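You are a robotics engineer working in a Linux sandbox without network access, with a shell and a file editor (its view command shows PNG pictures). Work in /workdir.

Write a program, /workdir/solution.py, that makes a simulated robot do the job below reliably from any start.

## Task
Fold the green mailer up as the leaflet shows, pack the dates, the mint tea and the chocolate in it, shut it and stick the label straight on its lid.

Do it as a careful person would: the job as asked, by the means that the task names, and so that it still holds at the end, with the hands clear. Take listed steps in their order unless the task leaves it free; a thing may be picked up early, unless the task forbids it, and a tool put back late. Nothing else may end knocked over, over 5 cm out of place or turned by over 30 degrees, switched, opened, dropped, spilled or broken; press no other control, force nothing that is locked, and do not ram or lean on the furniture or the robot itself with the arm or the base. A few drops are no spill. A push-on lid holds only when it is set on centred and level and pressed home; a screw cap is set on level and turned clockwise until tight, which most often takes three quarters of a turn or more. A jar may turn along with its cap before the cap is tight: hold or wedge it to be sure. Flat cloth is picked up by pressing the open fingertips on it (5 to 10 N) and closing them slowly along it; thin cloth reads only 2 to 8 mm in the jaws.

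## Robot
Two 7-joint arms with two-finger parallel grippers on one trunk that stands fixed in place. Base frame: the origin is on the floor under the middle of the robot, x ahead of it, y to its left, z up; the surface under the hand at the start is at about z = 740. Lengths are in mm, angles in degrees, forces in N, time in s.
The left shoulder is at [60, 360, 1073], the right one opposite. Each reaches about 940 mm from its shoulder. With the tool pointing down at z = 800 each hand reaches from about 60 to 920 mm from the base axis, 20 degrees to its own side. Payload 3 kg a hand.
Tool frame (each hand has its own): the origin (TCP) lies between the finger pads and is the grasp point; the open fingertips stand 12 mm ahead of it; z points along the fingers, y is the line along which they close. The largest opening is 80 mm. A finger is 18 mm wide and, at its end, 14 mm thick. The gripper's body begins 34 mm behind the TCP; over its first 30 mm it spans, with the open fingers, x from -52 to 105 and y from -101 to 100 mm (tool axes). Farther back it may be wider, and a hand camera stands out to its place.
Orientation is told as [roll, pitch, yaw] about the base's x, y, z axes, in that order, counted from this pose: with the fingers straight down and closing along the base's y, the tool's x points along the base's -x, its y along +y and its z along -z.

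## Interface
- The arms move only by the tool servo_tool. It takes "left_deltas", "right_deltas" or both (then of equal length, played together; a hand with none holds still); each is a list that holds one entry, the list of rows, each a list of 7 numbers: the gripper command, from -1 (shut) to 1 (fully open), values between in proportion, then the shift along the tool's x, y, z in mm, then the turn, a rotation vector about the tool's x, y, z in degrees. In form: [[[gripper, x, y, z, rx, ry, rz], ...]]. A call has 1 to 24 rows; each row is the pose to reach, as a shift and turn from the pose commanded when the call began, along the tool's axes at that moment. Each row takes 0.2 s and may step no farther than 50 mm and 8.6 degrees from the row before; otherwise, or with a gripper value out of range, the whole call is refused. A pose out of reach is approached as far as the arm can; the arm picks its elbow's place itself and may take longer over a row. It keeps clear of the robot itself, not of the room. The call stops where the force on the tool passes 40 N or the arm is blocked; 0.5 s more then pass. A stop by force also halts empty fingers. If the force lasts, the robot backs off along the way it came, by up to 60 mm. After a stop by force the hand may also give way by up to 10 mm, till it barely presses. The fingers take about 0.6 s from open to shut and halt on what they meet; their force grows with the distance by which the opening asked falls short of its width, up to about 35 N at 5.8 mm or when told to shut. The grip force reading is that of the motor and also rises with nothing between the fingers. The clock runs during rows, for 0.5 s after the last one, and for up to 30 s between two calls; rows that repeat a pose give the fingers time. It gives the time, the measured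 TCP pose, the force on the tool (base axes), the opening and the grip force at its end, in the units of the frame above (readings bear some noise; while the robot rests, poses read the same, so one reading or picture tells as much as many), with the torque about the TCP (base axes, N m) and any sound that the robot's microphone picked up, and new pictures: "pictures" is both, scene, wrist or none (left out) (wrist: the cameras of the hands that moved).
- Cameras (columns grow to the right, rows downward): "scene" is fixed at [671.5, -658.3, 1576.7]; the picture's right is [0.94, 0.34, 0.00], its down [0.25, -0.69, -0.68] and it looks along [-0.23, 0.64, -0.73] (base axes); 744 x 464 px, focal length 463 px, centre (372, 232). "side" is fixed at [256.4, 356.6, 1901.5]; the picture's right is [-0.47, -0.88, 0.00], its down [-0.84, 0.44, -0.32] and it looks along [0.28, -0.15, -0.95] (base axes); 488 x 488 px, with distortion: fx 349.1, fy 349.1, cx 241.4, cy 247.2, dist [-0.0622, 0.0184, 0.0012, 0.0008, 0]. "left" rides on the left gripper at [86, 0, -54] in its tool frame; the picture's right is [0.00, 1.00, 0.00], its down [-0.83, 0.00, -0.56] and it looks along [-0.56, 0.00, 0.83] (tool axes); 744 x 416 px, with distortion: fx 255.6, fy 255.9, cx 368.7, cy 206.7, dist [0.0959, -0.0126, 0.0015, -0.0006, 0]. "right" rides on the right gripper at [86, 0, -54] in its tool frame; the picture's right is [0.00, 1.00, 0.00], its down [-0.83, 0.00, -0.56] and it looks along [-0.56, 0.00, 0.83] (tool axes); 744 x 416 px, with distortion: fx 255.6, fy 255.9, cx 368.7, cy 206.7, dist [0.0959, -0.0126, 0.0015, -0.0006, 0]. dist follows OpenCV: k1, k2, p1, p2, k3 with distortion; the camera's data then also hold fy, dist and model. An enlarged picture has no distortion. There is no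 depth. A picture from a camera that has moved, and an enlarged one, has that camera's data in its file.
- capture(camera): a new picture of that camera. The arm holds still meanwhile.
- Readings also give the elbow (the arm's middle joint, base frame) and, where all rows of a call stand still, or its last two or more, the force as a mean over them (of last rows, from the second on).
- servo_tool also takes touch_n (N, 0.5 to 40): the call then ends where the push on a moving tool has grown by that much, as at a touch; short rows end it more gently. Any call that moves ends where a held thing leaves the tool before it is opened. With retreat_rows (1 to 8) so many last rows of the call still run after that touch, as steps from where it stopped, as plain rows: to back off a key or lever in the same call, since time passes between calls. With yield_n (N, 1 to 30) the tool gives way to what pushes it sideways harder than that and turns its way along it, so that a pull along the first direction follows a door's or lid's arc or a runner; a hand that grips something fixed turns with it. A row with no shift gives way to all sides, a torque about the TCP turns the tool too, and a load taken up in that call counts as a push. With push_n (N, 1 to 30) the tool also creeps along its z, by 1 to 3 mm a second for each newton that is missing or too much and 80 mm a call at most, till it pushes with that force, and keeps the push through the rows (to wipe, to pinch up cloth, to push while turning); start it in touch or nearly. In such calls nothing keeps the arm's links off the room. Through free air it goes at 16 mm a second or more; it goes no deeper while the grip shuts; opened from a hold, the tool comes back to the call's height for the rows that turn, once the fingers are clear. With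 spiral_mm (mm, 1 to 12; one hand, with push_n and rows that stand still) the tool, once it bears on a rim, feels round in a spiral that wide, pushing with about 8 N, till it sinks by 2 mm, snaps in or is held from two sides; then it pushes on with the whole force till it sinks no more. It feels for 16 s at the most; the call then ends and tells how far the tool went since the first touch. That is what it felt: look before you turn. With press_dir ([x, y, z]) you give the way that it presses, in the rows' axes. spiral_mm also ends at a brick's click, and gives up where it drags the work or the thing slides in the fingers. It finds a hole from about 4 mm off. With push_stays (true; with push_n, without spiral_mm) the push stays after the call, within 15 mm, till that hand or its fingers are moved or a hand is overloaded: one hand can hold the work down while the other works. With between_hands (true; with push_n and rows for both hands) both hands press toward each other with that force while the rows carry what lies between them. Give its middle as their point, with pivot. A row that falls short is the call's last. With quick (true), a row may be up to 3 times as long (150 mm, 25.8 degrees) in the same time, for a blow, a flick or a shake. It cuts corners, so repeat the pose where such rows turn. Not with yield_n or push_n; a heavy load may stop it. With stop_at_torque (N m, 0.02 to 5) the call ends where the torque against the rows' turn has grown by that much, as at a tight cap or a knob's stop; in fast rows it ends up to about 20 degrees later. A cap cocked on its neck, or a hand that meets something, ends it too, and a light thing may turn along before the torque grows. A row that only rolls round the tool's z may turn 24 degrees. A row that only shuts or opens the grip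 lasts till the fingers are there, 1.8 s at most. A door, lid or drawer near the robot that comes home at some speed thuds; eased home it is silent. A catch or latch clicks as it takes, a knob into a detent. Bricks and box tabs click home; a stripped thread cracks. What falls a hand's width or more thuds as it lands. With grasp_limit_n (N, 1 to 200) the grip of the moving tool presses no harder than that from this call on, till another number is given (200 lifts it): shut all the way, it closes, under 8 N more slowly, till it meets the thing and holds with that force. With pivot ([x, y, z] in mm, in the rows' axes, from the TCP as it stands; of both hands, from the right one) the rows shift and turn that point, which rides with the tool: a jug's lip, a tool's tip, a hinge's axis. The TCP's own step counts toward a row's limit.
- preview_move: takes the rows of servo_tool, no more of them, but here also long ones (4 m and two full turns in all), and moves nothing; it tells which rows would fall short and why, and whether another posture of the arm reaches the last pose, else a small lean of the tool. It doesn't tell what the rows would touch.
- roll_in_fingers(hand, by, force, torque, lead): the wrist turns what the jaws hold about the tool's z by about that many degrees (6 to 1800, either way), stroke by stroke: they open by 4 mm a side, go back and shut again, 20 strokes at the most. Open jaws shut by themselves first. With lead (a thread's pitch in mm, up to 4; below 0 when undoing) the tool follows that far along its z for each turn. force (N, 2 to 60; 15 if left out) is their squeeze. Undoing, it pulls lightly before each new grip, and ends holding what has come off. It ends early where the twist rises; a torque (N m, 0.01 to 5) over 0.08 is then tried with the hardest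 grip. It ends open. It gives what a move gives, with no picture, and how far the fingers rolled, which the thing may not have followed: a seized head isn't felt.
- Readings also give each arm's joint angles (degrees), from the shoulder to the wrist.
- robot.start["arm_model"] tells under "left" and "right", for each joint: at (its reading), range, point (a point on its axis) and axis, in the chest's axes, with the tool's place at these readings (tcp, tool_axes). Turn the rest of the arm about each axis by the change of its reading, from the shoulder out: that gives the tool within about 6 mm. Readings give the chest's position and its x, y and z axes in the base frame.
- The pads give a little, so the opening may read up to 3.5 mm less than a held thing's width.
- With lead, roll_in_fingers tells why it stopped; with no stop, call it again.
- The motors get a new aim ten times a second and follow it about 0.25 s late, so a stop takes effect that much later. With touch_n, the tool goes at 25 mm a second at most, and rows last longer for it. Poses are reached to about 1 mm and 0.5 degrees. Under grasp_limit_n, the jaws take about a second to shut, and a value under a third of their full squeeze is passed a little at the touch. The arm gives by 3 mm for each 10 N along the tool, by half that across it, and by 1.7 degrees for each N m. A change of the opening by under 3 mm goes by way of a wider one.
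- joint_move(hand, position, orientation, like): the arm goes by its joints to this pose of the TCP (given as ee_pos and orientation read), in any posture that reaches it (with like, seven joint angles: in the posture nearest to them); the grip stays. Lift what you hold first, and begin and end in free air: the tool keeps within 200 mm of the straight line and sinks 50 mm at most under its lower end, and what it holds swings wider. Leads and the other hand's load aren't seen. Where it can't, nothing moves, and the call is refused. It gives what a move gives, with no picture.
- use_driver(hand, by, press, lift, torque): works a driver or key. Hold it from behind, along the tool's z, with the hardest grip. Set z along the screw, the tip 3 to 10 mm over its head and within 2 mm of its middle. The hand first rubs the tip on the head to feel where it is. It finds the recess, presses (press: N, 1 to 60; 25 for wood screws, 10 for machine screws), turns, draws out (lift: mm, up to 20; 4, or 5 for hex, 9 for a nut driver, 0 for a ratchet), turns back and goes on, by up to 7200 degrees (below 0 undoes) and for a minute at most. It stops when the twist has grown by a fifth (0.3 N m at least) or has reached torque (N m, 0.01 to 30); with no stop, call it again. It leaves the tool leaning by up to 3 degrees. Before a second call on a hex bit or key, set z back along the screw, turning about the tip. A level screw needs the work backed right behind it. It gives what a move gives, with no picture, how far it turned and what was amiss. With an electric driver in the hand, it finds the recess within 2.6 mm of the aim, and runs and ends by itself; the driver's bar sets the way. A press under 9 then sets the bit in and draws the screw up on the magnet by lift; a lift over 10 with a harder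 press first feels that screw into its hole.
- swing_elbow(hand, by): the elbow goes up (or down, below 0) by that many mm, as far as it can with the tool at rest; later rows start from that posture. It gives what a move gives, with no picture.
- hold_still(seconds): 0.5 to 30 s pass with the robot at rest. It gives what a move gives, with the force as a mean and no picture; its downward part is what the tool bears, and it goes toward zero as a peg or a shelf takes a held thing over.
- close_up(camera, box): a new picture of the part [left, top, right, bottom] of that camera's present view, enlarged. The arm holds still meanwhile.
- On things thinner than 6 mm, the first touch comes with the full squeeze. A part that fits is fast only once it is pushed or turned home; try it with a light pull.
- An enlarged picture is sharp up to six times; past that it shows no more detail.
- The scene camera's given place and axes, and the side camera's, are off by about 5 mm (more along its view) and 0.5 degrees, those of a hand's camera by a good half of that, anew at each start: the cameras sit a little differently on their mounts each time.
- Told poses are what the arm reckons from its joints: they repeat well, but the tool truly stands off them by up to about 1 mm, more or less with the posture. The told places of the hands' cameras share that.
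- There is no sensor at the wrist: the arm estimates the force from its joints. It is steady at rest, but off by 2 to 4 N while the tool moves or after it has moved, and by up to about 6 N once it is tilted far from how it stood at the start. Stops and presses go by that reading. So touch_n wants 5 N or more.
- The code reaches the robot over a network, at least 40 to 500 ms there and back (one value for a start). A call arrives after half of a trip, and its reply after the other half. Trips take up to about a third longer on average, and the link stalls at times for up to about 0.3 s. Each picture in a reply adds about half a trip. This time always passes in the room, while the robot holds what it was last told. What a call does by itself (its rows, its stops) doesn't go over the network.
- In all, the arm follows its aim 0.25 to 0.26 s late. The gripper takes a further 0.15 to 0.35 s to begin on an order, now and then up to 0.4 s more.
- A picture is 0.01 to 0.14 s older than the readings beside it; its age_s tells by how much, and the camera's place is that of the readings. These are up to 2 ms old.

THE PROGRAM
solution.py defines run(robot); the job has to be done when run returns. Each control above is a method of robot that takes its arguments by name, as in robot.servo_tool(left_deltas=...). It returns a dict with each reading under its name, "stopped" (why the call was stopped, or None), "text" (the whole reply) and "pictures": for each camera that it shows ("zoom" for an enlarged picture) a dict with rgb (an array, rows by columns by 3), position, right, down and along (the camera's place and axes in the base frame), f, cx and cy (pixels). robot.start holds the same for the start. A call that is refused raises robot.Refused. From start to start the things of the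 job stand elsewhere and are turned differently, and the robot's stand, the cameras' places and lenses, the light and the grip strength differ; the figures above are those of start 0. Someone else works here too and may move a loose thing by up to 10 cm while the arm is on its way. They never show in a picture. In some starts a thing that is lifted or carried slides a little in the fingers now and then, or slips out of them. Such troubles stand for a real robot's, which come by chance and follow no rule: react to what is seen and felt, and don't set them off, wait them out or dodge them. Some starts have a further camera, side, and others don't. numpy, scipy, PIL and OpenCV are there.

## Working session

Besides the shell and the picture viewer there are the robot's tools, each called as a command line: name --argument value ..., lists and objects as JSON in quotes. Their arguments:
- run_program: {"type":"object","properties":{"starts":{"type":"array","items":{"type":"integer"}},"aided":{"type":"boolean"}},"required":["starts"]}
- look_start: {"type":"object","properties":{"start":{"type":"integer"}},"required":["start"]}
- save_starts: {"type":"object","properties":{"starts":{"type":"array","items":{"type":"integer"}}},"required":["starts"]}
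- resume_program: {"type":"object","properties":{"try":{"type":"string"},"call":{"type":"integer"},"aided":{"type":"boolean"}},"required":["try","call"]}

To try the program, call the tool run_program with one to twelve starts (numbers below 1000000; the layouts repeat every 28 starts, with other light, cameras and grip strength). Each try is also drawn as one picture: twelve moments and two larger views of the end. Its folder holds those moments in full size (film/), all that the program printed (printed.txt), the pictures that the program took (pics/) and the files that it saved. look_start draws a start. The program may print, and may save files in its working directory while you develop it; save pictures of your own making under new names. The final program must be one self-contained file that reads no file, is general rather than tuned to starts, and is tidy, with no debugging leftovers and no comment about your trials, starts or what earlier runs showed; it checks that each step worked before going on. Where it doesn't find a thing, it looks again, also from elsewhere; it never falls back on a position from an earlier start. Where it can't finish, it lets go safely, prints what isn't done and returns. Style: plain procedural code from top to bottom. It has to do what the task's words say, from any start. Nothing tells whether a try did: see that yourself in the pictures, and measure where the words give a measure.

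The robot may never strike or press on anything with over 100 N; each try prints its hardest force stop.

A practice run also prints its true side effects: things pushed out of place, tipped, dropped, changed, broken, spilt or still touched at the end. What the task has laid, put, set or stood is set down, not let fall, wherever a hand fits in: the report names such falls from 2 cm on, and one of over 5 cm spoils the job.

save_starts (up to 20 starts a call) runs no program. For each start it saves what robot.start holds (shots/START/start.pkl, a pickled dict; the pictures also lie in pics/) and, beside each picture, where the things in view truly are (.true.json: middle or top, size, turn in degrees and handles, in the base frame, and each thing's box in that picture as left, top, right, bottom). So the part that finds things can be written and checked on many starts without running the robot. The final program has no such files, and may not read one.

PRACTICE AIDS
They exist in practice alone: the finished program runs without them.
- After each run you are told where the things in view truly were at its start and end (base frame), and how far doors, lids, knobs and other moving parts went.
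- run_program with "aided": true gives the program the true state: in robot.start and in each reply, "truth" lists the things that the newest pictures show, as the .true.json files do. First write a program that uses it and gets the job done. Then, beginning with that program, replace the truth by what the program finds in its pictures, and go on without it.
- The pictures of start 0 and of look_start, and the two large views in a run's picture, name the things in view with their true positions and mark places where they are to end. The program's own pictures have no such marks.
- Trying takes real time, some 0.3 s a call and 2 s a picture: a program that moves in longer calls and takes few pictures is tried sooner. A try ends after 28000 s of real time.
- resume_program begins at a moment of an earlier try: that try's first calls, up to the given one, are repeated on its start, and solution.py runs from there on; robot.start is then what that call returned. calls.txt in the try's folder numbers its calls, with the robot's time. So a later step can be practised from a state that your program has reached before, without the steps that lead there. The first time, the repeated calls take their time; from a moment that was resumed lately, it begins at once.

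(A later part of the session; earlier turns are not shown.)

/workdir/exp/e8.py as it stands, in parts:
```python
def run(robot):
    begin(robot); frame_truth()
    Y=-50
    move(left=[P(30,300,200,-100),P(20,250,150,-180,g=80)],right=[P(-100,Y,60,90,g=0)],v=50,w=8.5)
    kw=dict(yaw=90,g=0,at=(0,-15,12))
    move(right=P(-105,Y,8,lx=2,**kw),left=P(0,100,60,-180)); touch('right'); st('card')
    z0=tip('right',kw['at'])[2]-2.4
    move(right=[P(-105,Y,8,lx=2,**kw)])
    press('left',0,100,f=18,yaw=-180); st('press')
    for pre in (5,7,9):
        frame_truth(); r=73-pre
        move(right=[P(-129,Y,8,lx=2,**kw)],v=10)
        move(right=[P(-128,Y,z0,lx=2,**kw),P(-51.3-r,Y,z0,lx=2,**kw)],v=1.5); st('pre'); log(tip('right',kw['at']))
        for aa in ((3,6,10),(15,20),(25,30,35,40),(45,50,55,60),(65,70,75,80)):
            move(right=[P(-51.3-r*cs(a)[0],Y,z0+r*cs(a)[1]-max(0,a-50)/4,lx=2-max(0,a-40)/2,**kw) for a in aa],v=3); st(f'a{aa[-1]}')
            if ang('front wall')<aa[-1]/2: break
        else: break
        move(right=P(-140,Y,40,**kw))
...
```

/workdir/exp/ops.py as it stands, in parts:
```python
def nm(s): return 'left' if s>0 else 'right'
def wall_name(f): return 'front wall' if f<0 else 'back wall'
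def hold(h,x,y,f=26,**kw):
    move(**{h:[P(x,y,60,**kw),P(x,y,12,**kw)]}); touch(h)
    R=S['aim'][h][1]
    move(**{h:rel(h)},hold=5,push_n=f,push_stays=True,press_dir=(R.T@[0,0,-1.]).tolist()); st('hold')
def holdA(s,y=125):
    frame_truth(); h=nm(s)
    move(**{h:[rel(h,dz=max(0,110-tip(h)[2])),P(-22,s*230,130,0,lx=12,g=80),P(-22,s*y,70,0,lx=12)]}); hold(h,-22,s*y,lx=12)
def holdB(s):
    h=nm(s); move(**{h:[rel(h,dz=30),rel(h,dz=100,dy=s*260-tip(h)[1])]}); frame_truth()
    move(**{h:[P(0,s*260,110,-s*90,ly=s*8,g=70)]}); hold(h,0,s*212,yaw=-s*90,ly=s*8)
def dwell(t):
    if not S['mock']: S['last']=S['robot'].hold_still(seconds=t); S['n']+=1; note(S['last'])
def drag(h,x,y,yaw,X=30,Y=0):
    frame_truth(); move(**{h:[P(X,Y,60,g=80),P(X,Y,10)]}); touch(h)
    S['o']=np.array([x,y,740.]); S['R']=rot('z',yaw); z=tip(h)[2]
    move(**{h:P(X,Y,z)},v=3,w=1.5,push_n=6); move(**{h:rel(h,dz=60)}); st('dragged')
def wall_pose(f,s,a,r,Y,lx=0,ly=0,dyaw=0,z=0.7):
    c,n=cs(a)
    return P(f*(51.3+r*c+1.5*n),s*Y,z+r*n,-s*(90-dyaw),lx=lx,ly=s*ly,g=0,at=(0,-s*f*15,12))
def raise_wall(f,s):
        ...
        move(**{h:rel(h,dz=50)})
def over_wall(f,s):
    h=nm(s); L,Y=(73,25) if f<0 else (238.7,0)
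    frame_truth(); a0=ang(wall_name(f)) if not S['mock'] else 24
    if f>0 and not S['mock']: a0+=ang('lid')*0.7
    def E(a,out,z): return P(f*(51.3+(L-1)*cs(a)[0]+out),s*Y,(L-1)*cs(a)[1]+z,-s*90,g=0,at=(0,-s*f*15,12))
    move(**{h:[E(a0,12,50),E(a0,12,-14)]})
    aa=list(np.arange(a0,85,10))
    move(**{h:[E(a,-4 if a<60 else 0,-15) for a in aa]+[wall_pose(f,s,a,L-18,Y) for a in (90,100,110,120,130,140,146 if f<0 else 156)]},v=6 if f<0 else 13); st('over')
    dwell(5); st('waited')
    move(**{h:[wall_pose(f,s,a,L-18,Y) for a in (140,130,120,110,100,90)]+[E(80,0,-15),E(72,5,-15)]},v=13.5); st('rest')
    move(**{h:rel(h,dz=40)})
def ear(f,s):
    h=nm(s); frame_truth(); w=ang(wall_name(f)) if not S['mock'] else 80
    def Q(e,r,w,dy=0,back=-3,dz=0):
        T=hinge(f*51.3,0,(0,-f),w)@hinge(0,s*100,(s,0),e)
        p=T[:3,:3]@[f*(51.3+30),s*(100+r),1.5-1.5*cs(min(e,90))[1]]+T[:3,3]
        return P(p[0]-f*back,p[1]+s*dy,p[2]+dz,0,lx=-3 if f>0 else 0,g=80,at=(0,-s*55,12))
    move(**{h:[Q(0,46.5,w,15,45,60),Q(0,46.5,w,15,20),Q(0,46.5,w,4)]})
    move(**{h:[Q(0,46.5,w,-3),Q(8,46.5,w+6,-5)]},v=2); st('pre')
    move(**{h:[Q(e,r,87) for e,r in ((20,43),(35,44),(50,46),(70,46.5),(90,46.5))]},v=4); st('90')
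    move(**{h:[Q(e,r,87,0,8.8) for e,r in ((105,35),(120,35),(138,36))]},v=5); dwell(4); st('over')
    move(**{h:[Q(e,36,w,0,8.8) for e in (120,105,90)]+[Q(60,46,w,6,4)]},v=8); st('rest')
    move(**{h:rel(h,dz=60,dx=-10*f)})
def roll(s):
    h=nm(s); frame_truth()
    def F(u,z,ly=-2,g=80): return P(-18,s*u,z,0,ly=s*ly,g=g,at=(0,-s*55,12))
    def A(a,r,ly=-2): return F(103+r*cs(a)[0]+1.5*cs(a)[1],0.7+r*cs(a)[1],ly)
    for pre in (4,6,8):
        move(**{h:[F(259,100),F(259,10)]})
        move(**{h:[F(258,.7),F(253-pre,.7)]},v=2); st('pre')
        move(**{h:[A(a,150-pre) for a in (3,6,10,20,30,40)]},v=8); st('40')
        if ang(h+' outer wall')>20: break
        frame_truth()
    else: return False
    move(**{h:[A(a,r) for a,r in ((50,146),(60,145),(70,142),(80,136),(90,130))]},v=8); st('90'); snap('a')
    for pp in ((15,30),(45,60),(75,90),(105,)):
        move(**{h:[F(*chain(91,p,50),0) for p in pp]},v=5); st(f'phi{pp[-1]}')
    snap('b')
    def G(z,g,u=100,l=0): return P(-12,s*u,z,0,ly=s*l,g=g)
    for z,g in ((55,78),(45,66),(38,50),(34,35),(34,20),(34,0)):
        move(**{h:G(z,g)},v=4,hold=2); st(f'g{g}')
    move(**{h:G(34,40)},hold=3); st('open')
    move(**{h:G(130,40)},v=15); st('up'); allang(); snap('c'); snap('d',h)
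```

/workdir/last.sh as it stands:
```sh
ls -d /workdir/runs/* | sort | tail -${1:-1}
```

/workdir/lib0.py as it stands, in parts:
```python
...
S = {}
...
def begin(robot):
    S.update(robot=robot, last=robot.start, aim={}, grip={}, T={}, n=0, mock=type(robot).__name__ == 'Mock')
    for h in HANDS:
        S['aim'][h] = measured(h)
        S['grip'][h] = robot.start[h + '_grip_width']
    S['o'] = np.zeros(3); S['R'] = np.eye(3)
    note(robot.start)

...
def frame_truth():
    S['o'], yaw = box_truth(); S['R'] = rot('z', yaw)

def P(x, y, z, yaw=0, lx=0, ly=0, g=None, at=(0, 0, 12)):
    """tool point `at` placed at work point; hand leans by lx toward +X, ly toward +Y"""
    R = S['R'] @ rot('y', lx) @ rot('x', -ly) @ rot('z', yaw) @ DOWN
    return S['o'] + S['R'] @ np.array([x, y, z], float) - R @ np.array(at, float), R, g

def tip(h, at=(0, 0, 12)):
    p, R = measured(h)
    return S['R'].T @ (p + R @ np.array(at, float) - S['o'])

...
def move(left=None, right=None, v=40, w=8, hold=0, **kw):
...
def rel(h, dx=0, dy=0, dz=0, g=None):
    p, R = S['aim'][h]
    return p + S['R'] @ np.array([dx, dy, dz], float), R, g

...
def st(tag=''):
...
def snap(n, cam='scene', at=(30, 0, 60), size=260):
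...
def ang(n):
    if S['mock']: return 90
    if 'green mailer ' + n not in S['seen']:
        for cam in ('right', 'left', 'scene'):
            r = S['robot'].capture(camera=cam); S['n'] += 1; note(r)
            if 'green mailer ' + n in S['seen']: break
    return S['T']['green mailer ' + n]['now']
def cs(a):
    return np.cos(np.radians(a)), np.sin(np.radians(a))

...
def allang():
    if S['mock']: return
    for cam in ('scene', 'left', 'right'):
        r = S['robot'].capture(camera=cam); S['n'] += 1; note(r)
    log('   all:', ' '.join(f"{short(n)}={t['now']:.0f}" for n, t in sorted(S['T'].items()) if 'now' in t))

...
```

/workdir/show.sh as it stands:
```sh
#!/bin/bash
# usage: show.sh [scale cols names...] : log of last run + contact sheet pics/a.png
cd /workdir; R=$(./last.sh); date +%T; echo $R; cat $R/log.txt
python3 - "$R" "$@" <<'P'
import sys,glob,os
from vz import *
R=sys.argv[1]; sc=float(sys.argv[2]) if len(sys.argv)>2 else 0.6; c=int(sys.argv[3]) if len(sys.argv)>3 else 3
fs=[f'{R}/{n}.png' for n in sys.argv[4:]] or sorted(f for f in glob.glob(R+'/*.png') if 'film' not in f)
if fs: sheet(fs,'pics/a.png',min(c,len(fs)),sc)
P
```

```bash
cd /workdir && ./show.sh 0.9 2
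```

```text
12:48:24
/workdir/runs/029_start5
[3] over t=153 L[-22.2,25.1,35.6] F[-8,4,13] g0 R[-0.5,-211.4,4.2] F[1,-4,24] g70 box[1,0,1] y-90 t0 BW=71 FW=140 LFE=-5 L=10 RFE=-5
[4] waited t=159 L[-21.3,25.1,34.6] F[-4,1,8] g0 FW=143 LFE=-13 RFE=-13
[5] rest t=162 L[-93.2,24.9,52.9] F[3,1,1] g0 FW=84 LFE=-1 RFE=-1
[9] pre t=173 L[-46.5,201.3,31.6] F[0,17,2] g77 R[-1.3,-213.1,4.1] F[-1,-8,25] g70 box[-4,-2,2] y-89 t0 FW=90 LFE=11
[10] 90 t=177 L[-8.7,156.0,33.4] F[0,2,-1] g80 FW=89 LFE=95
[12] over t=184 L[-18.6,129.2,32.6] F[3,1,0] g80 FW=84 LFE=132
[13] rest t=187 L[-10.9,185.0,35.2] F[1,-1,-1] g80 FW=82 LFE=76
[16] pre t=194 L[56.9,201.6,32.8] F[4,15,4] g78 box[3,-1,1] y-90 t0 BW=72 LBE=9
[17] 90 t=198 L[9.5,156.0,35.1] F[0,3,4] g80 R[-0.6,-211.4,4.4] F[1,-9,26] g70 box[7,-1,1] y-91 t0 BW=85 FW=81 LBE=86 LFE=85
[19] over t=205 L[17.6,127.9,33.4] F[-3,-1,4] g80 R[-0.5,-210.8,4.4] F[2,-5,24] g70 box[9,-1,1] y-91 t0 LBE=122 LFE=76
[20] rest t=208 L[20.7,185.3,42.6] F[0,-1,1] g80 R[-0.1,-210.8,4.2] F[-2,-6,28] g70 BW=74 LBE=70
   all: BW=74 FW=81 LBE=70 LFE=76 LIW=-0 LLW=-0 LOW=0 LWT=0 L=10 RBE=-1 RFE=-1 RIW=1 RLW=0 ROW=-0 RWT=-1 TF=2
[29] hold t=223 L[-3.9,186.4,102.3] F[0,0,0] g80 R[-24.0,-125.3,5.1] F[-7,-6,25] g80 box[0,1,1] y-91 t0
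[31] pre t=228 L[-17.4,306.7,2.2] F[-1,8,4] g78 box[1,0,1] y-91 t0
[32] 40 t=232 L[-17.3,270.9,95.4] F[2,0,-1] g80 LOW=5
[34] pre t=238 L[-17.6,306.3,2.1] F[-1,15,3] g78 LIW=-2 LWT=-2
[35] 40 t=242 L[-17.6,269.5,94.1] F[0,3,-1] g79 LIW=10 LOW=31 LWT=11
[36] 90 t=246 L[-18.1,159.3,131.9] F[1,1,0] g80 R[-24.1,-126.1,5.0] F[-7,-6,28] g80 BW=70 FW=78 LFE=87 LIW=8 LOW=82
[39] phi30 t=250 L[-18.1,131.0,124.2] F[2,1,1] g80 LFE=90 LIW=13 LOW=90 LWT=17
[40] phi60 t=252 L[-18.0,110.5,105.8] F[2,2,1] g80 R[-24.0,-126.1,5.0] F[-4,-7,25] g80 LBE=91 LFE=92 LWT=45
[41] phi90 t=254 L[-17.7,102.1,79.9] F[1,1,2] g80 LBE=90 LFE=90 LIW=27 LWT=61
[42] phi105 t=255 L[-18.1,102.6,66.3] F[3,-1,3] g80 LIW=48 LWT=63
[44] g78 t=258 L[-12.1,100.0,54.6] F[2,-2,1] g80 LBE=88 LIW=46 LOW=88 LWT=76
[45] g66 t=259 L[-11.8,100.0,44.4] F[1,-1,0] g66 LIW=63 LWT=76
[46] g50 t=261 L[-11.9,99.7,37.9] F[1,-1,3] g50 LIW=77 LOW=89 LWT=74
[47] g35 t=262 L[-11.8,99.8,33.7] F[2,-2,0] g36 LIW=89 LWT=73
[48] g20 t=264 L[-12.2,99.6,33.0] F[3,-2,-1] g20 LIW=101 LWT=71
[49] g0 t=266 L[-12.2,100.7,33.4] F[2,3,2] g9 box[1,0,1] y-91 t0 LIW=111 LOW=90 LWT=69
[50] open t=268 L[-12.0,99.8,33.8] F[2,0,-1] g40 LIW=96 LWT=63
[51] up t=270 L[-12.5,100.0,129.7] F[0,0,-2] g40 LBE=71 LFE=77 LIW=59 LOW=50 LWT=42
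   all: BW=70 FW=78 LBE=71 LFE=77 LIW=59 LLW=-0 LOW=50 LWT=42 L=10 RBE=-1 RFE=-1 RIW=0 RLW=0 ROW=-0 RWT=0 TF=2
```

View /workdir/pics/a.png

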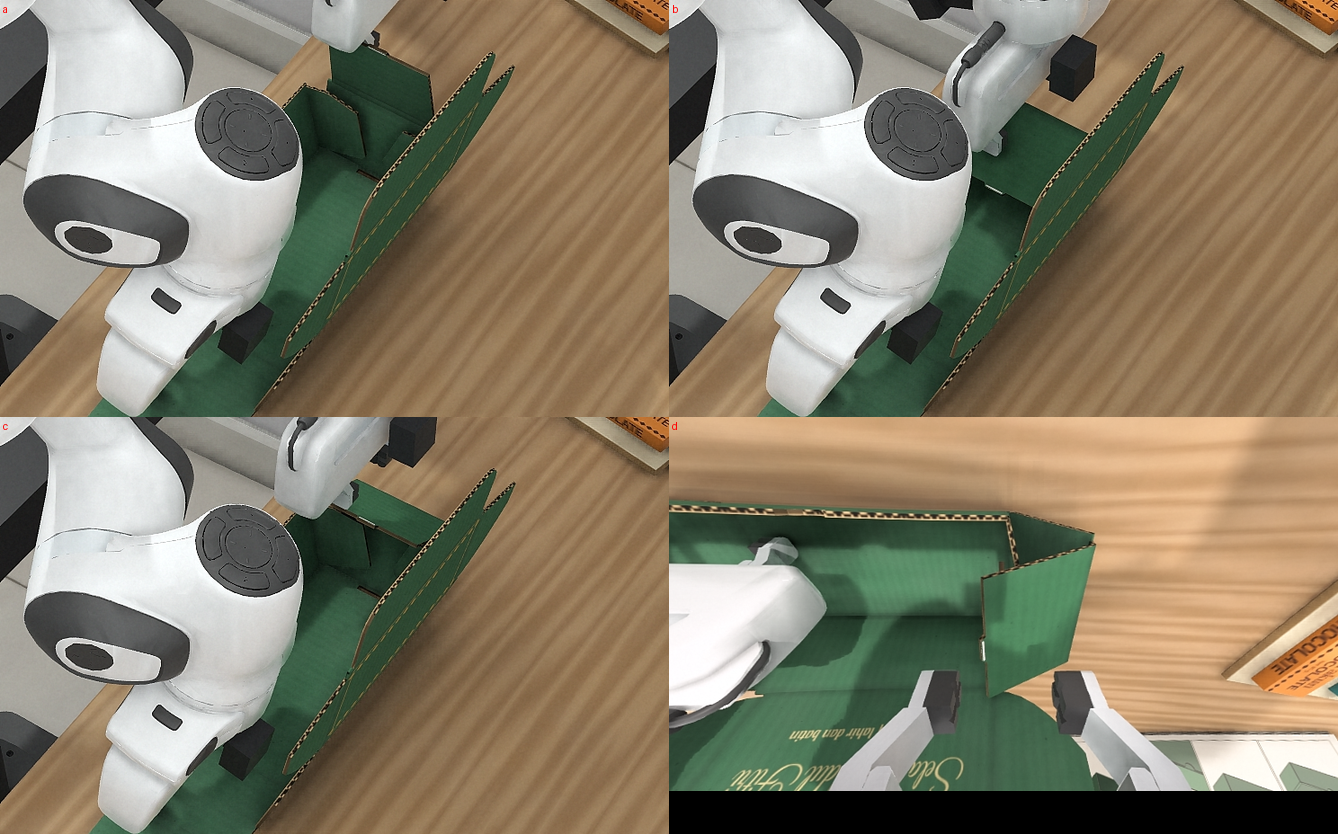

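```bash
cd /workdir && cat > exp/e17.py <<'E'
def run(robot):
    begin(robot); frame_truth(); s=1; h=nm(s)
    def G(z,g,u=100,l=0): return P(-12,s*u,z,0,ly=s*l,g=g)
    for z,g in ((30,20),(28,20),(26,20),(26,14),(26,10),(24,10)):
        move(**{h:G(z,g)},v=2,hold=2); st(f'z{z} g{g}')
    snap('a',h)
    move(**{h:G(30,40)},hold=3); st('open')
    move(**{h:G(130,40)},v=15); st('up'); allang(); snap('c'); snap('d',h)
E
cat lib0.py exp/ops.py exp/e17.py > solution.py; sed -n '90,96p' runs/029_start5/calls.txt | cut -c1-150
```

```text
90 257.5 s servo_tool
91 259.2 s servo_tool
92 260.8 s servo_tool
93 262.1 s servo_tool
94 263.9 s servo_tool
95 265.6 s servo_tool
96 267.6 s servo_tool
```

resume_program --try "029_start5" --call 94 --aided true

```text
start 5: the program ran to its end; ended at 281 s after 15 calls; force stops 0; side effects: parcel is still touched; parcel right side is still touched; parcel right roll is still touched; picture: runs/030_start5/film.png
truly, at the start (base frame, mm): green mailer middle [445.0, 16.0, 741.0], turned -88.0 degrees; dates middle [592.0, 603.0, 757.0], turned -13.0 degrees; green mailer inside top [449.0, 16.0, 743.0], turned -88.0 degrees; mint tea middle [573.0, 520.0, 757.0], turned -13.0 degrees; chocolate middle [553.0, 438.0, 757.0], turned -13.0 degrees; label middle [482.0, -319.0, 815.0], turned -104.0 degrees; green mailer back wall middle [533.0, 19.0, 741.0], turned to -0.0 degrees (shut 90.0, open 0.0); green mailer lid middle [619.0, 22.0, 741.0], turned to -0.0 degrees (shut 90.0, open 0.0); green mailer right back ear middle [535.0, -104.0, 741.0], turned to 0.0 degrees (shut 90.0, open 0.0); green mailer right lid wing middle [622.0, -97.0, 741.0], turned to 0.0 degrees (shut 90.0, open 0.0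); green mailer left back ear middle [527.0, 142.0, 741.0], turned to 0.0 degrees (shut 90.0, open 0.0); green mailer right outer wall middle [449.0, -124.0, 741.0], turned to -0.0 degrees (shut 90.0, open 0.0); green mailer left lid wing middle [614.0, 141.0, 741.0], turned to 0.0 degrees (shut 90.0, open 0.0); green mailer front wall middle [357.0, 13.0, 741.0], turned to -0.0 degrees (shut 90.0, open 0.0); green mailer left outer wall middle [440.0, 156.0, 741.0], turned to -0.0 degrees (shut 90.0, open 0.0); green mailer tuck flap middle [702.0, 25.0, 741.0], turned to -0.0 degrees (shut 90.0, open 0.0)
truly, at the end (base frame, mm): green mailer middle [468.0, 31.0, 741.0], turned -91.0 degrees; dates middle [592.0, 603.0, 757.0], turned -13.0 degrees; green mailer inside top [472.0, 31.0, 743.0], turned -91.0 degrees; mint tea middle [573.0, 520.0, 757.0], turned -13.0 degrees; chocolate middle [553.0, 438.0, 757.0], turned -13.0 degrees; label middle [482.0, -320.0, 815.0], turned -104.0 degrees; green mailer right outer wall middle [464.0, -109.0, 741.0], turned to -0.0 degrees (shut 90.0, open 0.0); green mailer right front ear middle [406.0, -90.0, 776.0], turned to -0.8 degrees (shut 90.0, open 0.0); green mailer right wall top middle [463.0, -149.0, 741.0], turned to 0.5 degrees (shut 90.0, open 0.0); green mailer left inner wall middle [471.0, 149.0, 820.0], turned to 62.9 degrees (shut 90.0, open 0.0); green mailer right back ear middle [529.0, -93.0, 774.0], turned to -1.1 degrees (shut 90.0, open 0.0); green mailer left wall top middle [471.0, 181.0, 801.0], turned to 41.5 degrees (shut 90.0, open 0.0); green mailer right inner wall middle [462.0, -188.0, 742.0], turned to 0.4 degrees (shut 90.0, open 0.0); green mailer left lid wing middle [557.0, 148.0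, 858.0], turned to -0.3 degrees (shut 90.0, open 0.0); green mailer left front ear middle [434.0, 137.0, 780.0], turned to 77.4 degrees (shut 90.0, open 0.0); green mailer left back ear middle [514.0, 137.0, 782.0], turned to 70.6 degrees (shut 90.0, open 0.0)
truly, parts that move: green mailer back wall turns from 90 (shut) to 0 (open) degrees: -0 at the start, -0 to 85.3 on the way, 69.9 at the end; green mailer lid turns from 90 (shut) to 0 (open) degrees: -0 at the start, -0 to 10.7 on the way, 9.3 at the end; green mailer right back ear turns from 90 (shut) to 0 (open) degrees: 0 at the start, -1.3 to 0 on the way, -1.1 at the end; green mailer right lid wing turns from 90 (shut) to 0 (open) degrees: 0 at the start, 0 to 0 on the way, 0 at the end; green mailer left back ear turns from 90 (shut) to 0 (open) degrees: 0 at the start, -1.4 to 122.2 on the way, 70.6 at the end; green mailer right outer wall turns from 90 (shut) to 0 (open) degrees: -0 at the start, -0 to 0.1 on the way, -0 at the end; green mailer left lid wing turns from 90 (shut) to 0 (open) degrees: 0 at the start, -0.3 to 0 on the way, -0.3 at the end; green mailer front wall turns from 90 (shut) to 0 (open) degrees: -0 at the start, -0 to 142.7 on the way, 79.1 at the end
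```

```bash
cd /workdir && ./show.sh 0.8 3
```

```text
12:52:21
/workdir/runs/030_start5
[1] z30 g20 t=265 L[-11.4,100.1,32.2] F[1,1,4] g20 R[-23.8,-125.6,4.8] F[-3,-5,26] g80 box[1,0,1] y-91 t0 BW=70 FW=78 LBE=89 LFE=89 LOW=90
[2] z28 g20 t=267 L[-11.3,100.0,32.0] F[-1,2,10] g20
[3] z26 g20 t=268 L[-11.2,99.9,31.9] F[-2,2,15] g20
[4] z26 g14 t=270 L[-11.1,98.9,31.7] F[-1,-2,14] g15
[5] z26 g10 t=272 L[-11.0,99.0,31.8] F[1,-5,14] g12
[6] z24 g10 t=274 L[-11.0,99.2,31.8] F[-3,-2,22] g12
[8] open t=276 L[-11.3,100.3,32.0] F[3,-1,5] g40 LIW=92 LWT=69
[9] up t=278 L[-11.6,100.2,129.6] F[1,0,-2] g40 LBE=71 LFE=77 LIW=63 LOW=50 LWT=42
   all: BW=70 FW=79 LBE=71 LFE=77 LIW=63 LLW=-0 LOW=50 LWT=42 RBE=-1 RFE=-1 RIW=0 ROW=-0 RWT=0
```

View /workdir/pics/a.png

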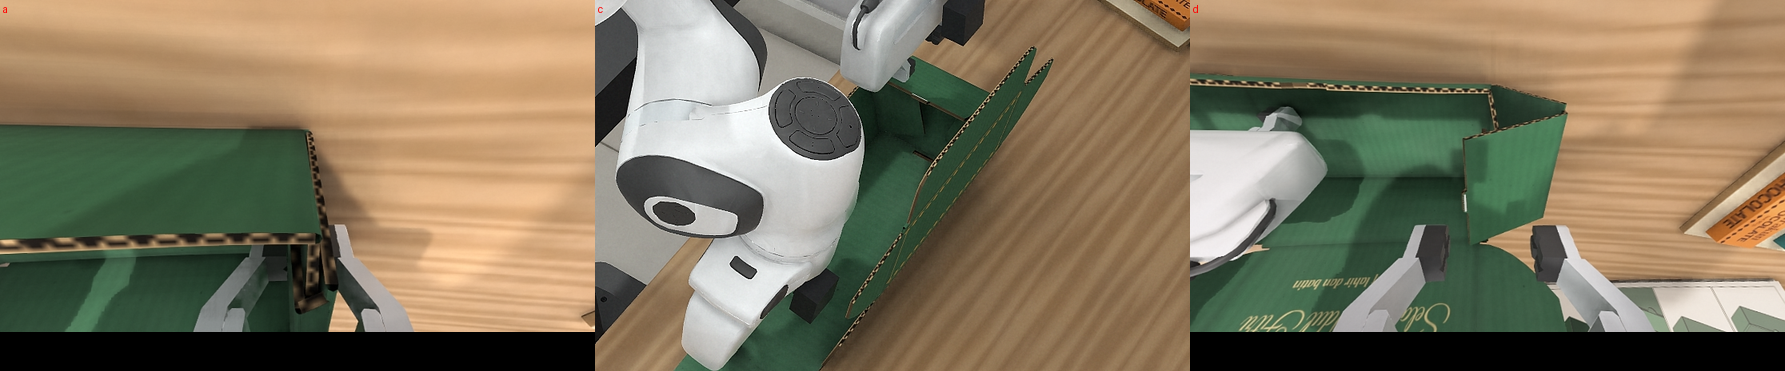

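```bash
cd /workdir
cat > exp/e17.py <<'E'
def run(robot):
    begin(robot); frame_truth(); s=1; h=nm(s); k=nm(-s)
    def G(z,g,u=100,l=0): return P(-28,s*u,z,0,lx=-4,ly=s*l,g=g)
    move(**{h:[G(35,20),G(35,13)]},v=4); st('loose')
    move(**{k:[rel(k,dz=20),rel(k,dz=130,dy=-s*130),P(30,-s*280,280,s*90,g=0),P(150,-s*60,280,s*90)]})
    def B(x,z=210): return P(x,-s*60,z,s*90,g=0,at=(0,s*15,12))
    move(**{k:[B(125),B(105)]}); move(**{k:B(12)},v=8); st('back'); allang()
    move(**{h:G(35,0)},hold=5,grasp_limit_n=10); st('clamp')
    move(**{k:B(100)},v=12); st('left'); allang()
    def A(x,z=58): return P(x,-s*75,z,s*90,g=0,at=(0,-s*15,12))
    move(**{k:[B(100,280),P(-90,-s*90,280,s*90),A(-80,100),A(-80)]})
    move(**{k:A(-46)},v=3); st('front'); allang()
    for z in (30,28,26,24):
        move(**{h:G(z,0)},v=2,hold=2); st(f'z{z}')
    allang()
    move(**{k:[A(-80),A(-80,120)]},v=12)
    move(**{h:G(32,40)},hold=3); st('open')
    move(**{h:G(130,40)},v=15); st('up'); allang(); snap('c'); snap('d',h)
E
cat lib0.py exp/ops.py exp/e17.py > solution.py; python3 mock.py 029:48
```

```text
1 line [281]  arms(22.0, 'body', 'plug', 0)
2 line [282]  arms(22.6, 'body', 'plug', 0)
8 line [288]  arms(23.2, 'body', 'blk', 18)
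9 line [289]  arms(22.5, 'body', 'blk', 2)
10 line [291]  arms(22.5, 'body', 'blk', 0)
11 line [291]  arms(22.6, 'body', 'blk', 0)
12 line [291]  arms(22.6, 'body', 'blk', 0)
13 line [291]  arms(22.7, 'body', 'blk', 0)
14 line [293]  arms(22.7, 'body', 'blk', 0)
15 line [294]  arms(31.0, 'l7', 'blk', 0)
16 line [295]  arms(23.2, 'body', 'blk', 2)
calls 16 time 41
```

resume_program --try "029_start5" --call 94 --aided true

```text
start 5: the program ran to its end; ended at 313 s after 34 calls; force stops 0; side effects: none; picture: runs/031_start5/film.png
truly, at the start (base frame, mm): green mailer middle [445.0, 16.0, 741.0], turned -88.0 degrees; dates middle [592.0, 603.0, 757.0], turned -13.0 degrees; green mailer inside top [449.0, 16.0, 743.0], turned -88.0 degrees; mint tea middle [573.0, 520.0, 757.0], turned -13.0 degrees; chocolate middle [553.0, 438.0, 757.0], turned -13.0 degrees; label middle [482.0, -319.0, 815.0], turned -104.0 degrees; green mailer back wall middle [533.0, 19.0, 741.0], turned to -0.0 degrees (shut 90.0, open 0.0); green mailer lid middle [619.0, 22.0, 741.0], turned to -0.0 degrees (shut 90.0, open 0.0); green mailer right back ear middle [535.0, -104.0, 741.0], turned to 0.0 degrees (shut 90.0, open 0.0); green mailer right lid wing middle [622.0, -97.0, 741.0], turned to 0.0 degrees (shut 90.0, open 0.0); green mailer left back ear middle [527.0, 142.0, 741.0], turned to 0.0 degrees (shut 90.0, open 0.0); green mailer right outer wall middle [449.0, -124.0, 741.0], turned to -0.0 degrees (shut 90.0, open 0.0); green mailer left lid wing middle [614.0, 141.0, 741.0], turned to 0.0 degrees (shut 90.0, open 0.0); green mailer front wall middle [357.0, 13.0, 741.0], turned to -0.0 degrees (shut 90.0, open 0.0); green mailer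 left outer wall middle [440.0, 156.0, 741.0], turned to -0.0 degrees (shut 90.0, open 0.0); green mailer tuck flap middle [702.0, 25.0, 741.0], turned to -0.0 degrees (shut 90.0, open 0.0)
truly, at the end (base frame, mm): green mailer middle [473.0, 27.0, 741.0], turned -89.0 degrees; dates middle [592.0, 603.0, 757.0], turned -13.0 degrees; green mailer inside top [477.0, 27.0, 743.0], turned -89.0 degrees; mint tea middle [573.0, 520.0, 757.0], turned -13.0 degrees; chocolate middle [553.0, 438.0, 757.0], turned -13.0 degrees; label middle [482.0, -320.0, 815.0], turned -104.0 degrees; green mailer left inner wall middle [472.0, 142.0, 816.0], turned to 71.1 degrees (shut 90.0, open 0.0); green mailer left wall top middle [471.0, 176.0, 801.0], turned to 40.5 degrees (shut 90.0, open 0.0); green mailer left front ear middle [437.0, 130.0, 779.0], turned to 79.5 degrees (shut 90.0, open 0.0); green mailer right front ear middle [418.0, -97.0, 776.0], turned to -0.8 degrees (shut 90.0, open 0.0); green mailer left lid wing middle [555.0, 147.0, 859.0], turned to -0.3 degrees (shut 90.0, open 0.0); green mailer left outer wall middle [472.0, 153.0, 770.0], turned to 50.5 degrees (shut 90.0, open 0.0); green mailer front wall middle [417.0, 26.0, 777.0], turned to 81.7 degrees (shut 90.0, open 0.0); green mailer left back ear middle [514.0, 134.0, 782.0], turned to 71.6 degrees (shut 90.0, open 0.0); green mailer lid middle [556.0, 28.0, 860.0], turned to 10.1 degrees (shut 90.0, open 0.0); green mailer tuck flap middle [568.0, 28.0, 942.0], turned to 1.4 degrees (shut 90.0, open 0.0)
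truly, parts that move: green mailer back wall turns from 90 (shut) to 0 (open) degrees: -0 at the start, -0 to 72.4 on the way, 71.4 at the end; green mailer lid turns from 90 (shut) to 0 (open) degrees: -0 at the start, -0 to 23.9 on the way, 10.1 at the end; green mailer right back ear turns from 90 (shut) to 0 (open) degrees: 0 at the start, -1.1 to 0 on the way, -1.1 at the end; green mailer right lid wing turns from 90 (shut) to 0 (open) degrees: 0 at the start, 0 to 0 on the way, 0 at the end; green mailer left back ear turns from 90 (shut) to 0 (open) degrees: 0 at the start, 0 to 89.9 on the way, 71.6 at the end; green mailer right outer wall turns from 90 (shut) to 0 (open) degrees: -0 at the start, -0 to 0.7 on the way, 0.4 at the end; green mailer left lid wing turns from 90 (shut) to 0 (open) degrees: 0 at the start, -0.3 to 0 on the way, -0.3 at the end; green mailer front wall turns from 90 (shut) to 0 (open) degrees: -0 at the start, -0 to 81.7 on the way, 81.7 at the end
```

```bash
cd /workdir && ./show.sh 0.8 3
```

```text
12:54:44
/workdir/runs/031_start5
[1] loose t=267 L[-28.1,99.9,35.5] F[0,-3,-1] g13 R[-23.8,-125.6,4.8] F[-3,-6,25] g80 box[0,0,1] y-91 t0 BW=70 FW=78 LBE=89 LFE=89 LIW=109 LOW=90 LWT=67
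[5] back t=280 L[-27.6,100.1,35.9] F[-1,-1,2] g14 R[26.6,-61.3,200.6] F[1,-2,4] g0 box[-16,-4,8] y-102 t7 BW=79 LIW=116 LWT=63 L=24 TF=4
   all: BW=72 FW=79 LBE=90 LFE=90 LIW=116 LLW=-0 LOW=90 LWT=63 L=24 RBE=-1 RFE=-1 RIW=0 RLW=0 ROW=-0 RWT=0 TF=4
[9] clamp t=283 box[-17,-4,8] y-103 t7 BW=72 LIW=117
[10] left t=286 L[-27.9,100.4,34.6] F[0,0,1] g9 R[114.8,-61.2,200.0] F[2,-3,1] g0 box[1,0,4] y-91 t3 LWT=62 L=11 TF=1
   all: BW=72 FW=79 LBE=90 LFE=90 LIW=118 LLW=-0 LOW=90 LWT=62 L=11 RBE=-1 RFE=-1 RIW=0 RLW=0 ROW=-0 RWT=0 TF=1
[15] front t=296 L[-26.9,100.9,34.4] F[4,3,-2] g11 R[-62.3,-76.8,50.5] F[-4,-4,3] g0 box[14,5,3] y-84 t2 FW=81
   all: BW=72 FW=81 LBE=90 LFE=90 LIW=118 LLW=-0 LOW=90 LWT=62 L=11 RBE=-1 RFE=-1 RIW=0 RLW=0 ROW=1 RWT=0 TF=1
[19] z30 t=299 L[-26.6,100.6,33.4] F[2,4,10] g11 R[-62.4,-76.2,49.7] F[0,-3,1] g0 box[13,4,2] y-84 t1
[20] z28 t=300 L[-26.3,100.4,33.2] F[1,4,13] g11 LWT=63
[21] z26 t=301 L[-26.0,100.2,32.8] F[1,4,18] g11 box[12,4,2] y-85 t0 LIW=115 LWT=65
[22] z24 t=303 L[-25.8,100.1,32.5] F[0,5,23] g11 box[12,3,2] y-85 t0 FW=82 LIW=112 LWT=68
   all: BW=72 FW=82 LBE=90 LFE=90 LIW=112 LLW=-0 LOW=90 LWT=68 L=11 RBE=-1 RFE=-1 RIW=0 RLW=0 ROW=1 RWT=0 TF=1
[27] open t=308 L[-27.0,100.7,32.7] F[1,1,3] g41 R[-96.0,-76.8,111.1] F[3,-1,-1] g0 box[8,2,2] y-86 t0 BW=71 LIW=95
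[28] up t=310 L[-27.3,100.5,129.8] F[0,0,-2] g40 R[-95.9,-76.8,111.0] F[2,-5,2] g0 box[6,-4,1] y-89 t0 LBE=72 LFE=80 LIW=71 LOW=50 LWT=40
   all: BW=71 FW=82 LBE=72 LFE=80 LIW=71 LLW=-0 LOW=50 LWT=40 L=10 RBE=-1 RFE=-1 RIW=0 RLW=0 ROW=0 RWT=0 TF=1
```

View /workdir/pics/a.png

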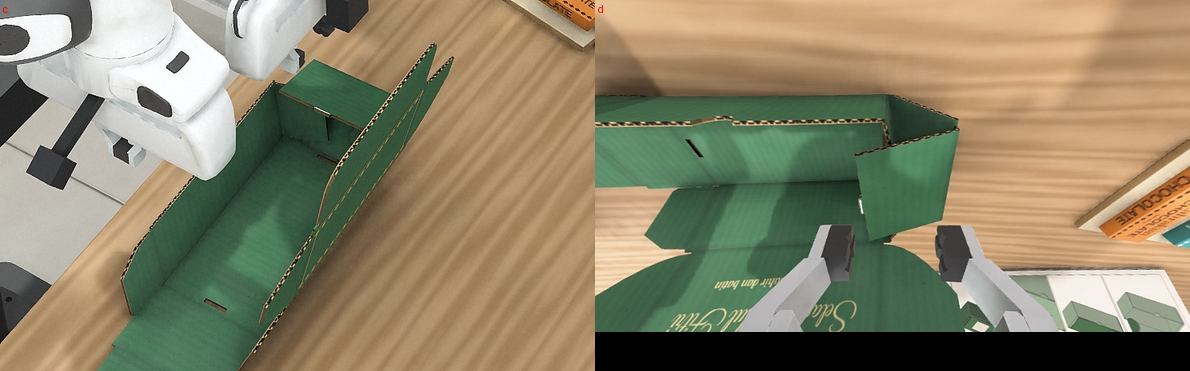

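```bash
cd /workdir; python3 - <<'E'
import json
for l in open('/workdir/runs/028_start5/trace.jsonl'):
    r=json.loads(l)
    if r['n'] in (1,2,3,4,5): print(r['n'],r['clock'],r['right_ee_pos'],r['right_contact_force'],r['stopped'])
E
```

```text
1 3.2 [447.9, -84.0, 952.4] [-0.8, -1.4, 1.5] None
2 6.2 [475.6, 17.1, 761.8] [0.2, -2.5, 0.6] None
3 8.1 [475.3, 16.6, 755.5] [0.6, -1.5, 1.3] stopped in row 5 (right hand): the force on the tool changed by as much as was asked; the commanded pose now lies on the row's line, as far along as the tool got
4 13.2 [485.2, 80.4, 755.6] [-0.2, -2.6, 7.2] None
5 14.8 [484.8, 80.7, 813.5] [-0.3, -0.2, -0.3] None
```

```bash
cd /workdir && python3 - <<'E'
import json
for l in open('/workdir/runs/028_start5/trace.jsonl'):
    r=json.loads(l); t=r['truth']; t=t['things'] if isinstance(t,dict) else t
    if r['n'] in (1,2,3,4,5): print(r['n'],t[0]['centre'],t[0]['yaw'],r['right_ft_torque'],r['right_grip_width'])
E
grep -l "push_n=6" runs/*/solution.py | head; grep -h -i "drag" runs/01[0-9]*/log.txt | cut -c1-200 | head
```

```text
1 [445.0, 16.0, 741.0] -88.0 [0.03, -0.34, 0.19] 80.1
2 [445.0, 16.0, 741.0] -88.0 [0.2, -0.18, 0.15] 80.1
3 [445.0, 16.0, 741.0] -88.0 [0.24, -0.02, 0.25] 80.1
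4 [450.0, 32.0, 741.0] -89.0 [0.15, -0.13, 0.28] 79.8
5 [450.0, 32.0, 742.0] -89.0 [0.0, -0.21, 0.11] 80.1
runs/013_start4/solution.py
runs/028_start5/solution.py
runs/029_start5/solution.py
runs/030_start5/solution.py
runs/031_start5/solution.py
[5] drag t=9 L[133.3,304.8,199.6] F[-1,0,-1] g80 R[34.4,-7.3,3.7] F[-3,2,0] g80 box[19,-4,2] y-110 t0 
[4] drag t=10 L[103.2,304.7,199.9] F[0,0,0] g80 R[19.9,-1.2,3.6] F[-3,0,7] g80 box[-6,-1,1] y-109 t0 
```

```bash
cd /workdir && python3 - <<'E'
s=open('exp/ops.py').read()
s=s.replace("v=3,w=1.5,push_n=6); move","v=3,w=1.5,push_n=14); st('drag'); move").replace("z=tip(h)[2]\n","z=tip(h)[2]; move(**{h:rel(h)},hold=2,push_n=14)\n")
a=s.index('def over_wall'); b=s.index('def ear(')
s=s[:a]+'''def over_wall(f,s):
    h=nm(s); L,Y=(73,-35) if f<0 else (238.7,-20)
    frame_truth(); a0=ang(wall_name(f)) if not S['mock'] else 24
    def E(a,out,z): return P(f*(51.3+(L-1)*cs(a)[0]+out),s*Y,(L-1)*cs(a)[1]+z,-s*90,g=0,at=(0,-s*f*15,12))
    W=lambda a,r,lx=0:wall_pose(f,s,a,r,Y,lx)
    move(**{h:[E(a0,12,50),E(a0,12,-14)]})
    aa=list(np.arange(a0,85,10))
    way=[W(a,L-18) for a in (90,100,110,120,128)] if f<0 else [W(90,220),W(100,220,8),W(110,220,16),W(120,220,24),W(130,215,30),W(130,140,30),W(130,80,30),W(130,58,28)]
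    move(**{h:[E(a,-4 if a<60 else 0,-15) for a in aa]+way},v=6 if f<0 else 13); st('130')
    frame_truth(); lx=0 if f<0 else 22
    move(**{h:[W(a,56,lx) for a in (135,140,145,150)]},v=3); st('over')
    dwell(8); st('waited')
    if f<0: move(**{h:[W(a,L-18) for a in (140,130,120,110,100,90)]+[E(80,0,-15),E(72,5,-15)]},v=13.5)
    else: move(**{h:[W(135,58,28),W(130,80,30),W(125,150,34),W(120,215,28),W(110,220,16),W(100,220,8),W(90,220),E(80,0,-15),E(72,5,-15)]},v=13.5)
    st('rest'); move(**{h:rel(h,dz=40)})
'''+s[b:]
s=s.replace("(138,36))","(135,35),(148,35))").replace("for e in (120,105,90)]+[Q(60,46,w,6,4)]","for e in (130,110,90)]+[Q(60,46,w,6,4)]").replace("Q(e,r,87","Q(e,r,89")
s=s.replace("ly=s*8,g=70)]}); hold(h,0,s*212,","ly=s*8,g=72)]}); hold(h,0,s*210,28,")
s=s.replace("for pre in (4,6,8):","for pre in (5,7,9):").replace("F(253-pre,.7)","F(253-pre,-.3)")
open('exp/ops.py','w').write(s)
E
cat > exp/e18.py <<'E'
def run(robot):
    begin(robot); frame_truth(); s=1; h=nm(s); k=nm(-s)
    move(**{k:P(0,-s*100,200,0,g=80),h:P(150,s*300,200,-s*90,g=0)},v=50,w=8.5)
    drag(k,455,85,0)
    holdA(-s)
    if not raise_wall(1,s): return
    move(**{h:[rel(h,dz=100,dy=s*60),P(-110,s*60,150,-s*90)]})
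    if not raise_wall(-1,s): return
    move(**{h:rel(h,dz=70)})
    holdB(-s)
    over_wall(-1,s)
    move(**{h:[P(-50,0,160,-s*90),P(250,0,170,-s*90)]})
    over_wall(1,s)
    move(**{h:[P(100,s*270,270,-s*90),P(-30,s*230,150,0,g=80)]}); allang()
    ear(-1,s); ear(1,s); allang()
    move(**{k:[rel(k,dz=130),P(-22,-s*230,130,0,lx=12,g=80)]})
    holdA(-s)
    roll(s)
E
cat lib0.py exp/ops.py exp/e18.py > solution.py && python3 mock.py 5 | grep -v plug
```

```text
calls 74 time 204
```

run_program --starts '[5]' --aided true

```text
start 5: the program ran to its end; ended at 247 s after 85 calls; force stops 1, the hardest at 40 N; side effects: parcel is still touched; parcel right side is still touched; parcel right roll is still touched; picture: runs/032_start5/film.png
truly, at the start (base frame, mm): green mailer middle [445.0, 16.0, 741.0], turned -88.0 degrees; dates middle [592.0, 603.0, 757.0], turned -13.0 degrees; green mailer inside top [449.0, 16.0, 743.0], turned -88.0 degrees; mint tea middle [573.0, 520.0, 757.0], turned -13.0 degrees; chocolate middle [553.0, 438.0, 757.0], turned -13.0 degrees; label middle [482.0, -319.0, 815.0], turned -104.0 degrees; green mailer back wall middle [533.0, 19.0, 741.0], turned to -0.0 degrees (shut 90.0, open 0.0); green mailer lid middle [619.0, 22.0, 741.0], turned to -0.0 degrees (shut 90.0, open 0.0); green mailer right back ear middle [535.0, -104.0, 741.0], turned to 0.0 degrees (shut 90.0, open 0.0); green mailer right lid wing middle [622.0, -97.0, 741.0], turned to 0.0 degrees (shut 90.0, open 0.0); green mailer left back ear middle [527.0, 142.0, 741.0], turned to 0.0 degrees (shut 90.0, open 0.0); green mailer right outer wall middle [449.0, -124.0, 741.0], turned to -0.0 degrees (shut 90.0, open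 0.0); green mailer left lid wing middle [614.0, 141.0, 741.0], turned to 0.0 degrees (shut 90.0, open 0.0); green mailer front wall middle [357.0, 13.0, 741.0], turned to -0.0 degrees (shut 90.0, open 0.0); green mailer left outer wall middle [440.0, 156.0, 741.0], turned to -0.0 degrees (shut 90.0, open 0.0); green mailer tuck flap middle [702.0, 25.0, 741.0], turned to -0.0 degrees (shut 90.0, open 0.0)
truly, at the end (base frame, mm): green mailer middle [451.0, 19.0, 741.0], turned -88.0 degrees; dates middle [592.0, 603.0, 757.0], turned -13.0 degrees; green mailer inside top [455.0, 19.0, 743.0], turned -88.0 degrees; mint tea middle [573.0, 520.0, 757.0], turned -13.0 degrees; chocolate middle [553.0, 438.0, 757.0], turned -13.0 degrees; label middle [482.0, -320.0, 815.0], turned -104.0 degrees; green mailer right outer wall middle [456.0, -121.0, 741.0], turned to -0.0 degrees (shut 90.0, open 0.0); green mailer right front ear middle [398.0, -105.0, 776.0], turned to -8.2 degrees (shut 90.0, open 0.0); green mailer right wall top middle [457.0, -160.0, 741.0], turned to 0.5 degrees (shut 90.0, open 0.0); green mailer right back ear middle [518.0, -101.0, 775.0], turned to -6.3 degrees (shut 90.0, open 0.0); green mailer right inner wall middle [458.0, -199.0, 742.0], turned to 0.6 degrees (shut 90.0, open 0.0); green mailer left inner wall middle [444.0, 238.0, 746.0], turned to -1.3 degrees (shut 90.0, open 0.0); green mailer front wall middle [397.0, 18.0, 778.0], turned to 86.2 degrees (shut 90.0, open 0.0); green mailer left wall top middle [445.0, 199.0, 742.0], turned to 6.6 degrees (shut 90.0, open 0.0); green mailer right lid wing middle [538.0, -97.0, 859.0], turned to -0.0 degrees (shut 90.0, open 0.0); green mailer back wall middle [512.0, 21.0,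 777.0], turned to 74.4 degrees (shut 90.0, open 0.0)
truly, parts that move: green mailer back wall turns from 90 (shut) to 0 (open) degrees: -0 at the start, -0 to 144.4 on the way, 74.4 at the end; green mailer lid turns from 90 (shut) to 0 (open) degrees: -0 at the start, -1.1 to 11.9 on the way, 1.4 at the end; green mailer right back ear turns from 90 (shut) to 0 (open) degrees: 0 at the start, -18.3 to 0 on the way, -6.3 at the end; green mailer right lid wing turns from 90 (shut) to 0 (open) degrees: 0 at the start, 0 to 0 on the way, -0 at the end; green mailer left back ear turns from 90 (shut) to 0 (open) degrees: 0 at the start, -18.3 to 2.8 on the way, -1.3 at the end; green mailer right outer wall turns from 90 (shut) to 0 (open) degrees: -0 at the start, -0.1 to 0.1 on the way, -0 at the end; green mailer left lid wing turns from 90 (shut) to 0 (open) degrees: 0 at the start, 0 to 16.8 on the way, 3.1 at the end; green mailer front wall turns from 90 (shut) to 0 (open) degrees: -0 at the start, -0 to 145.7 on the way, 86.2 at the end
```

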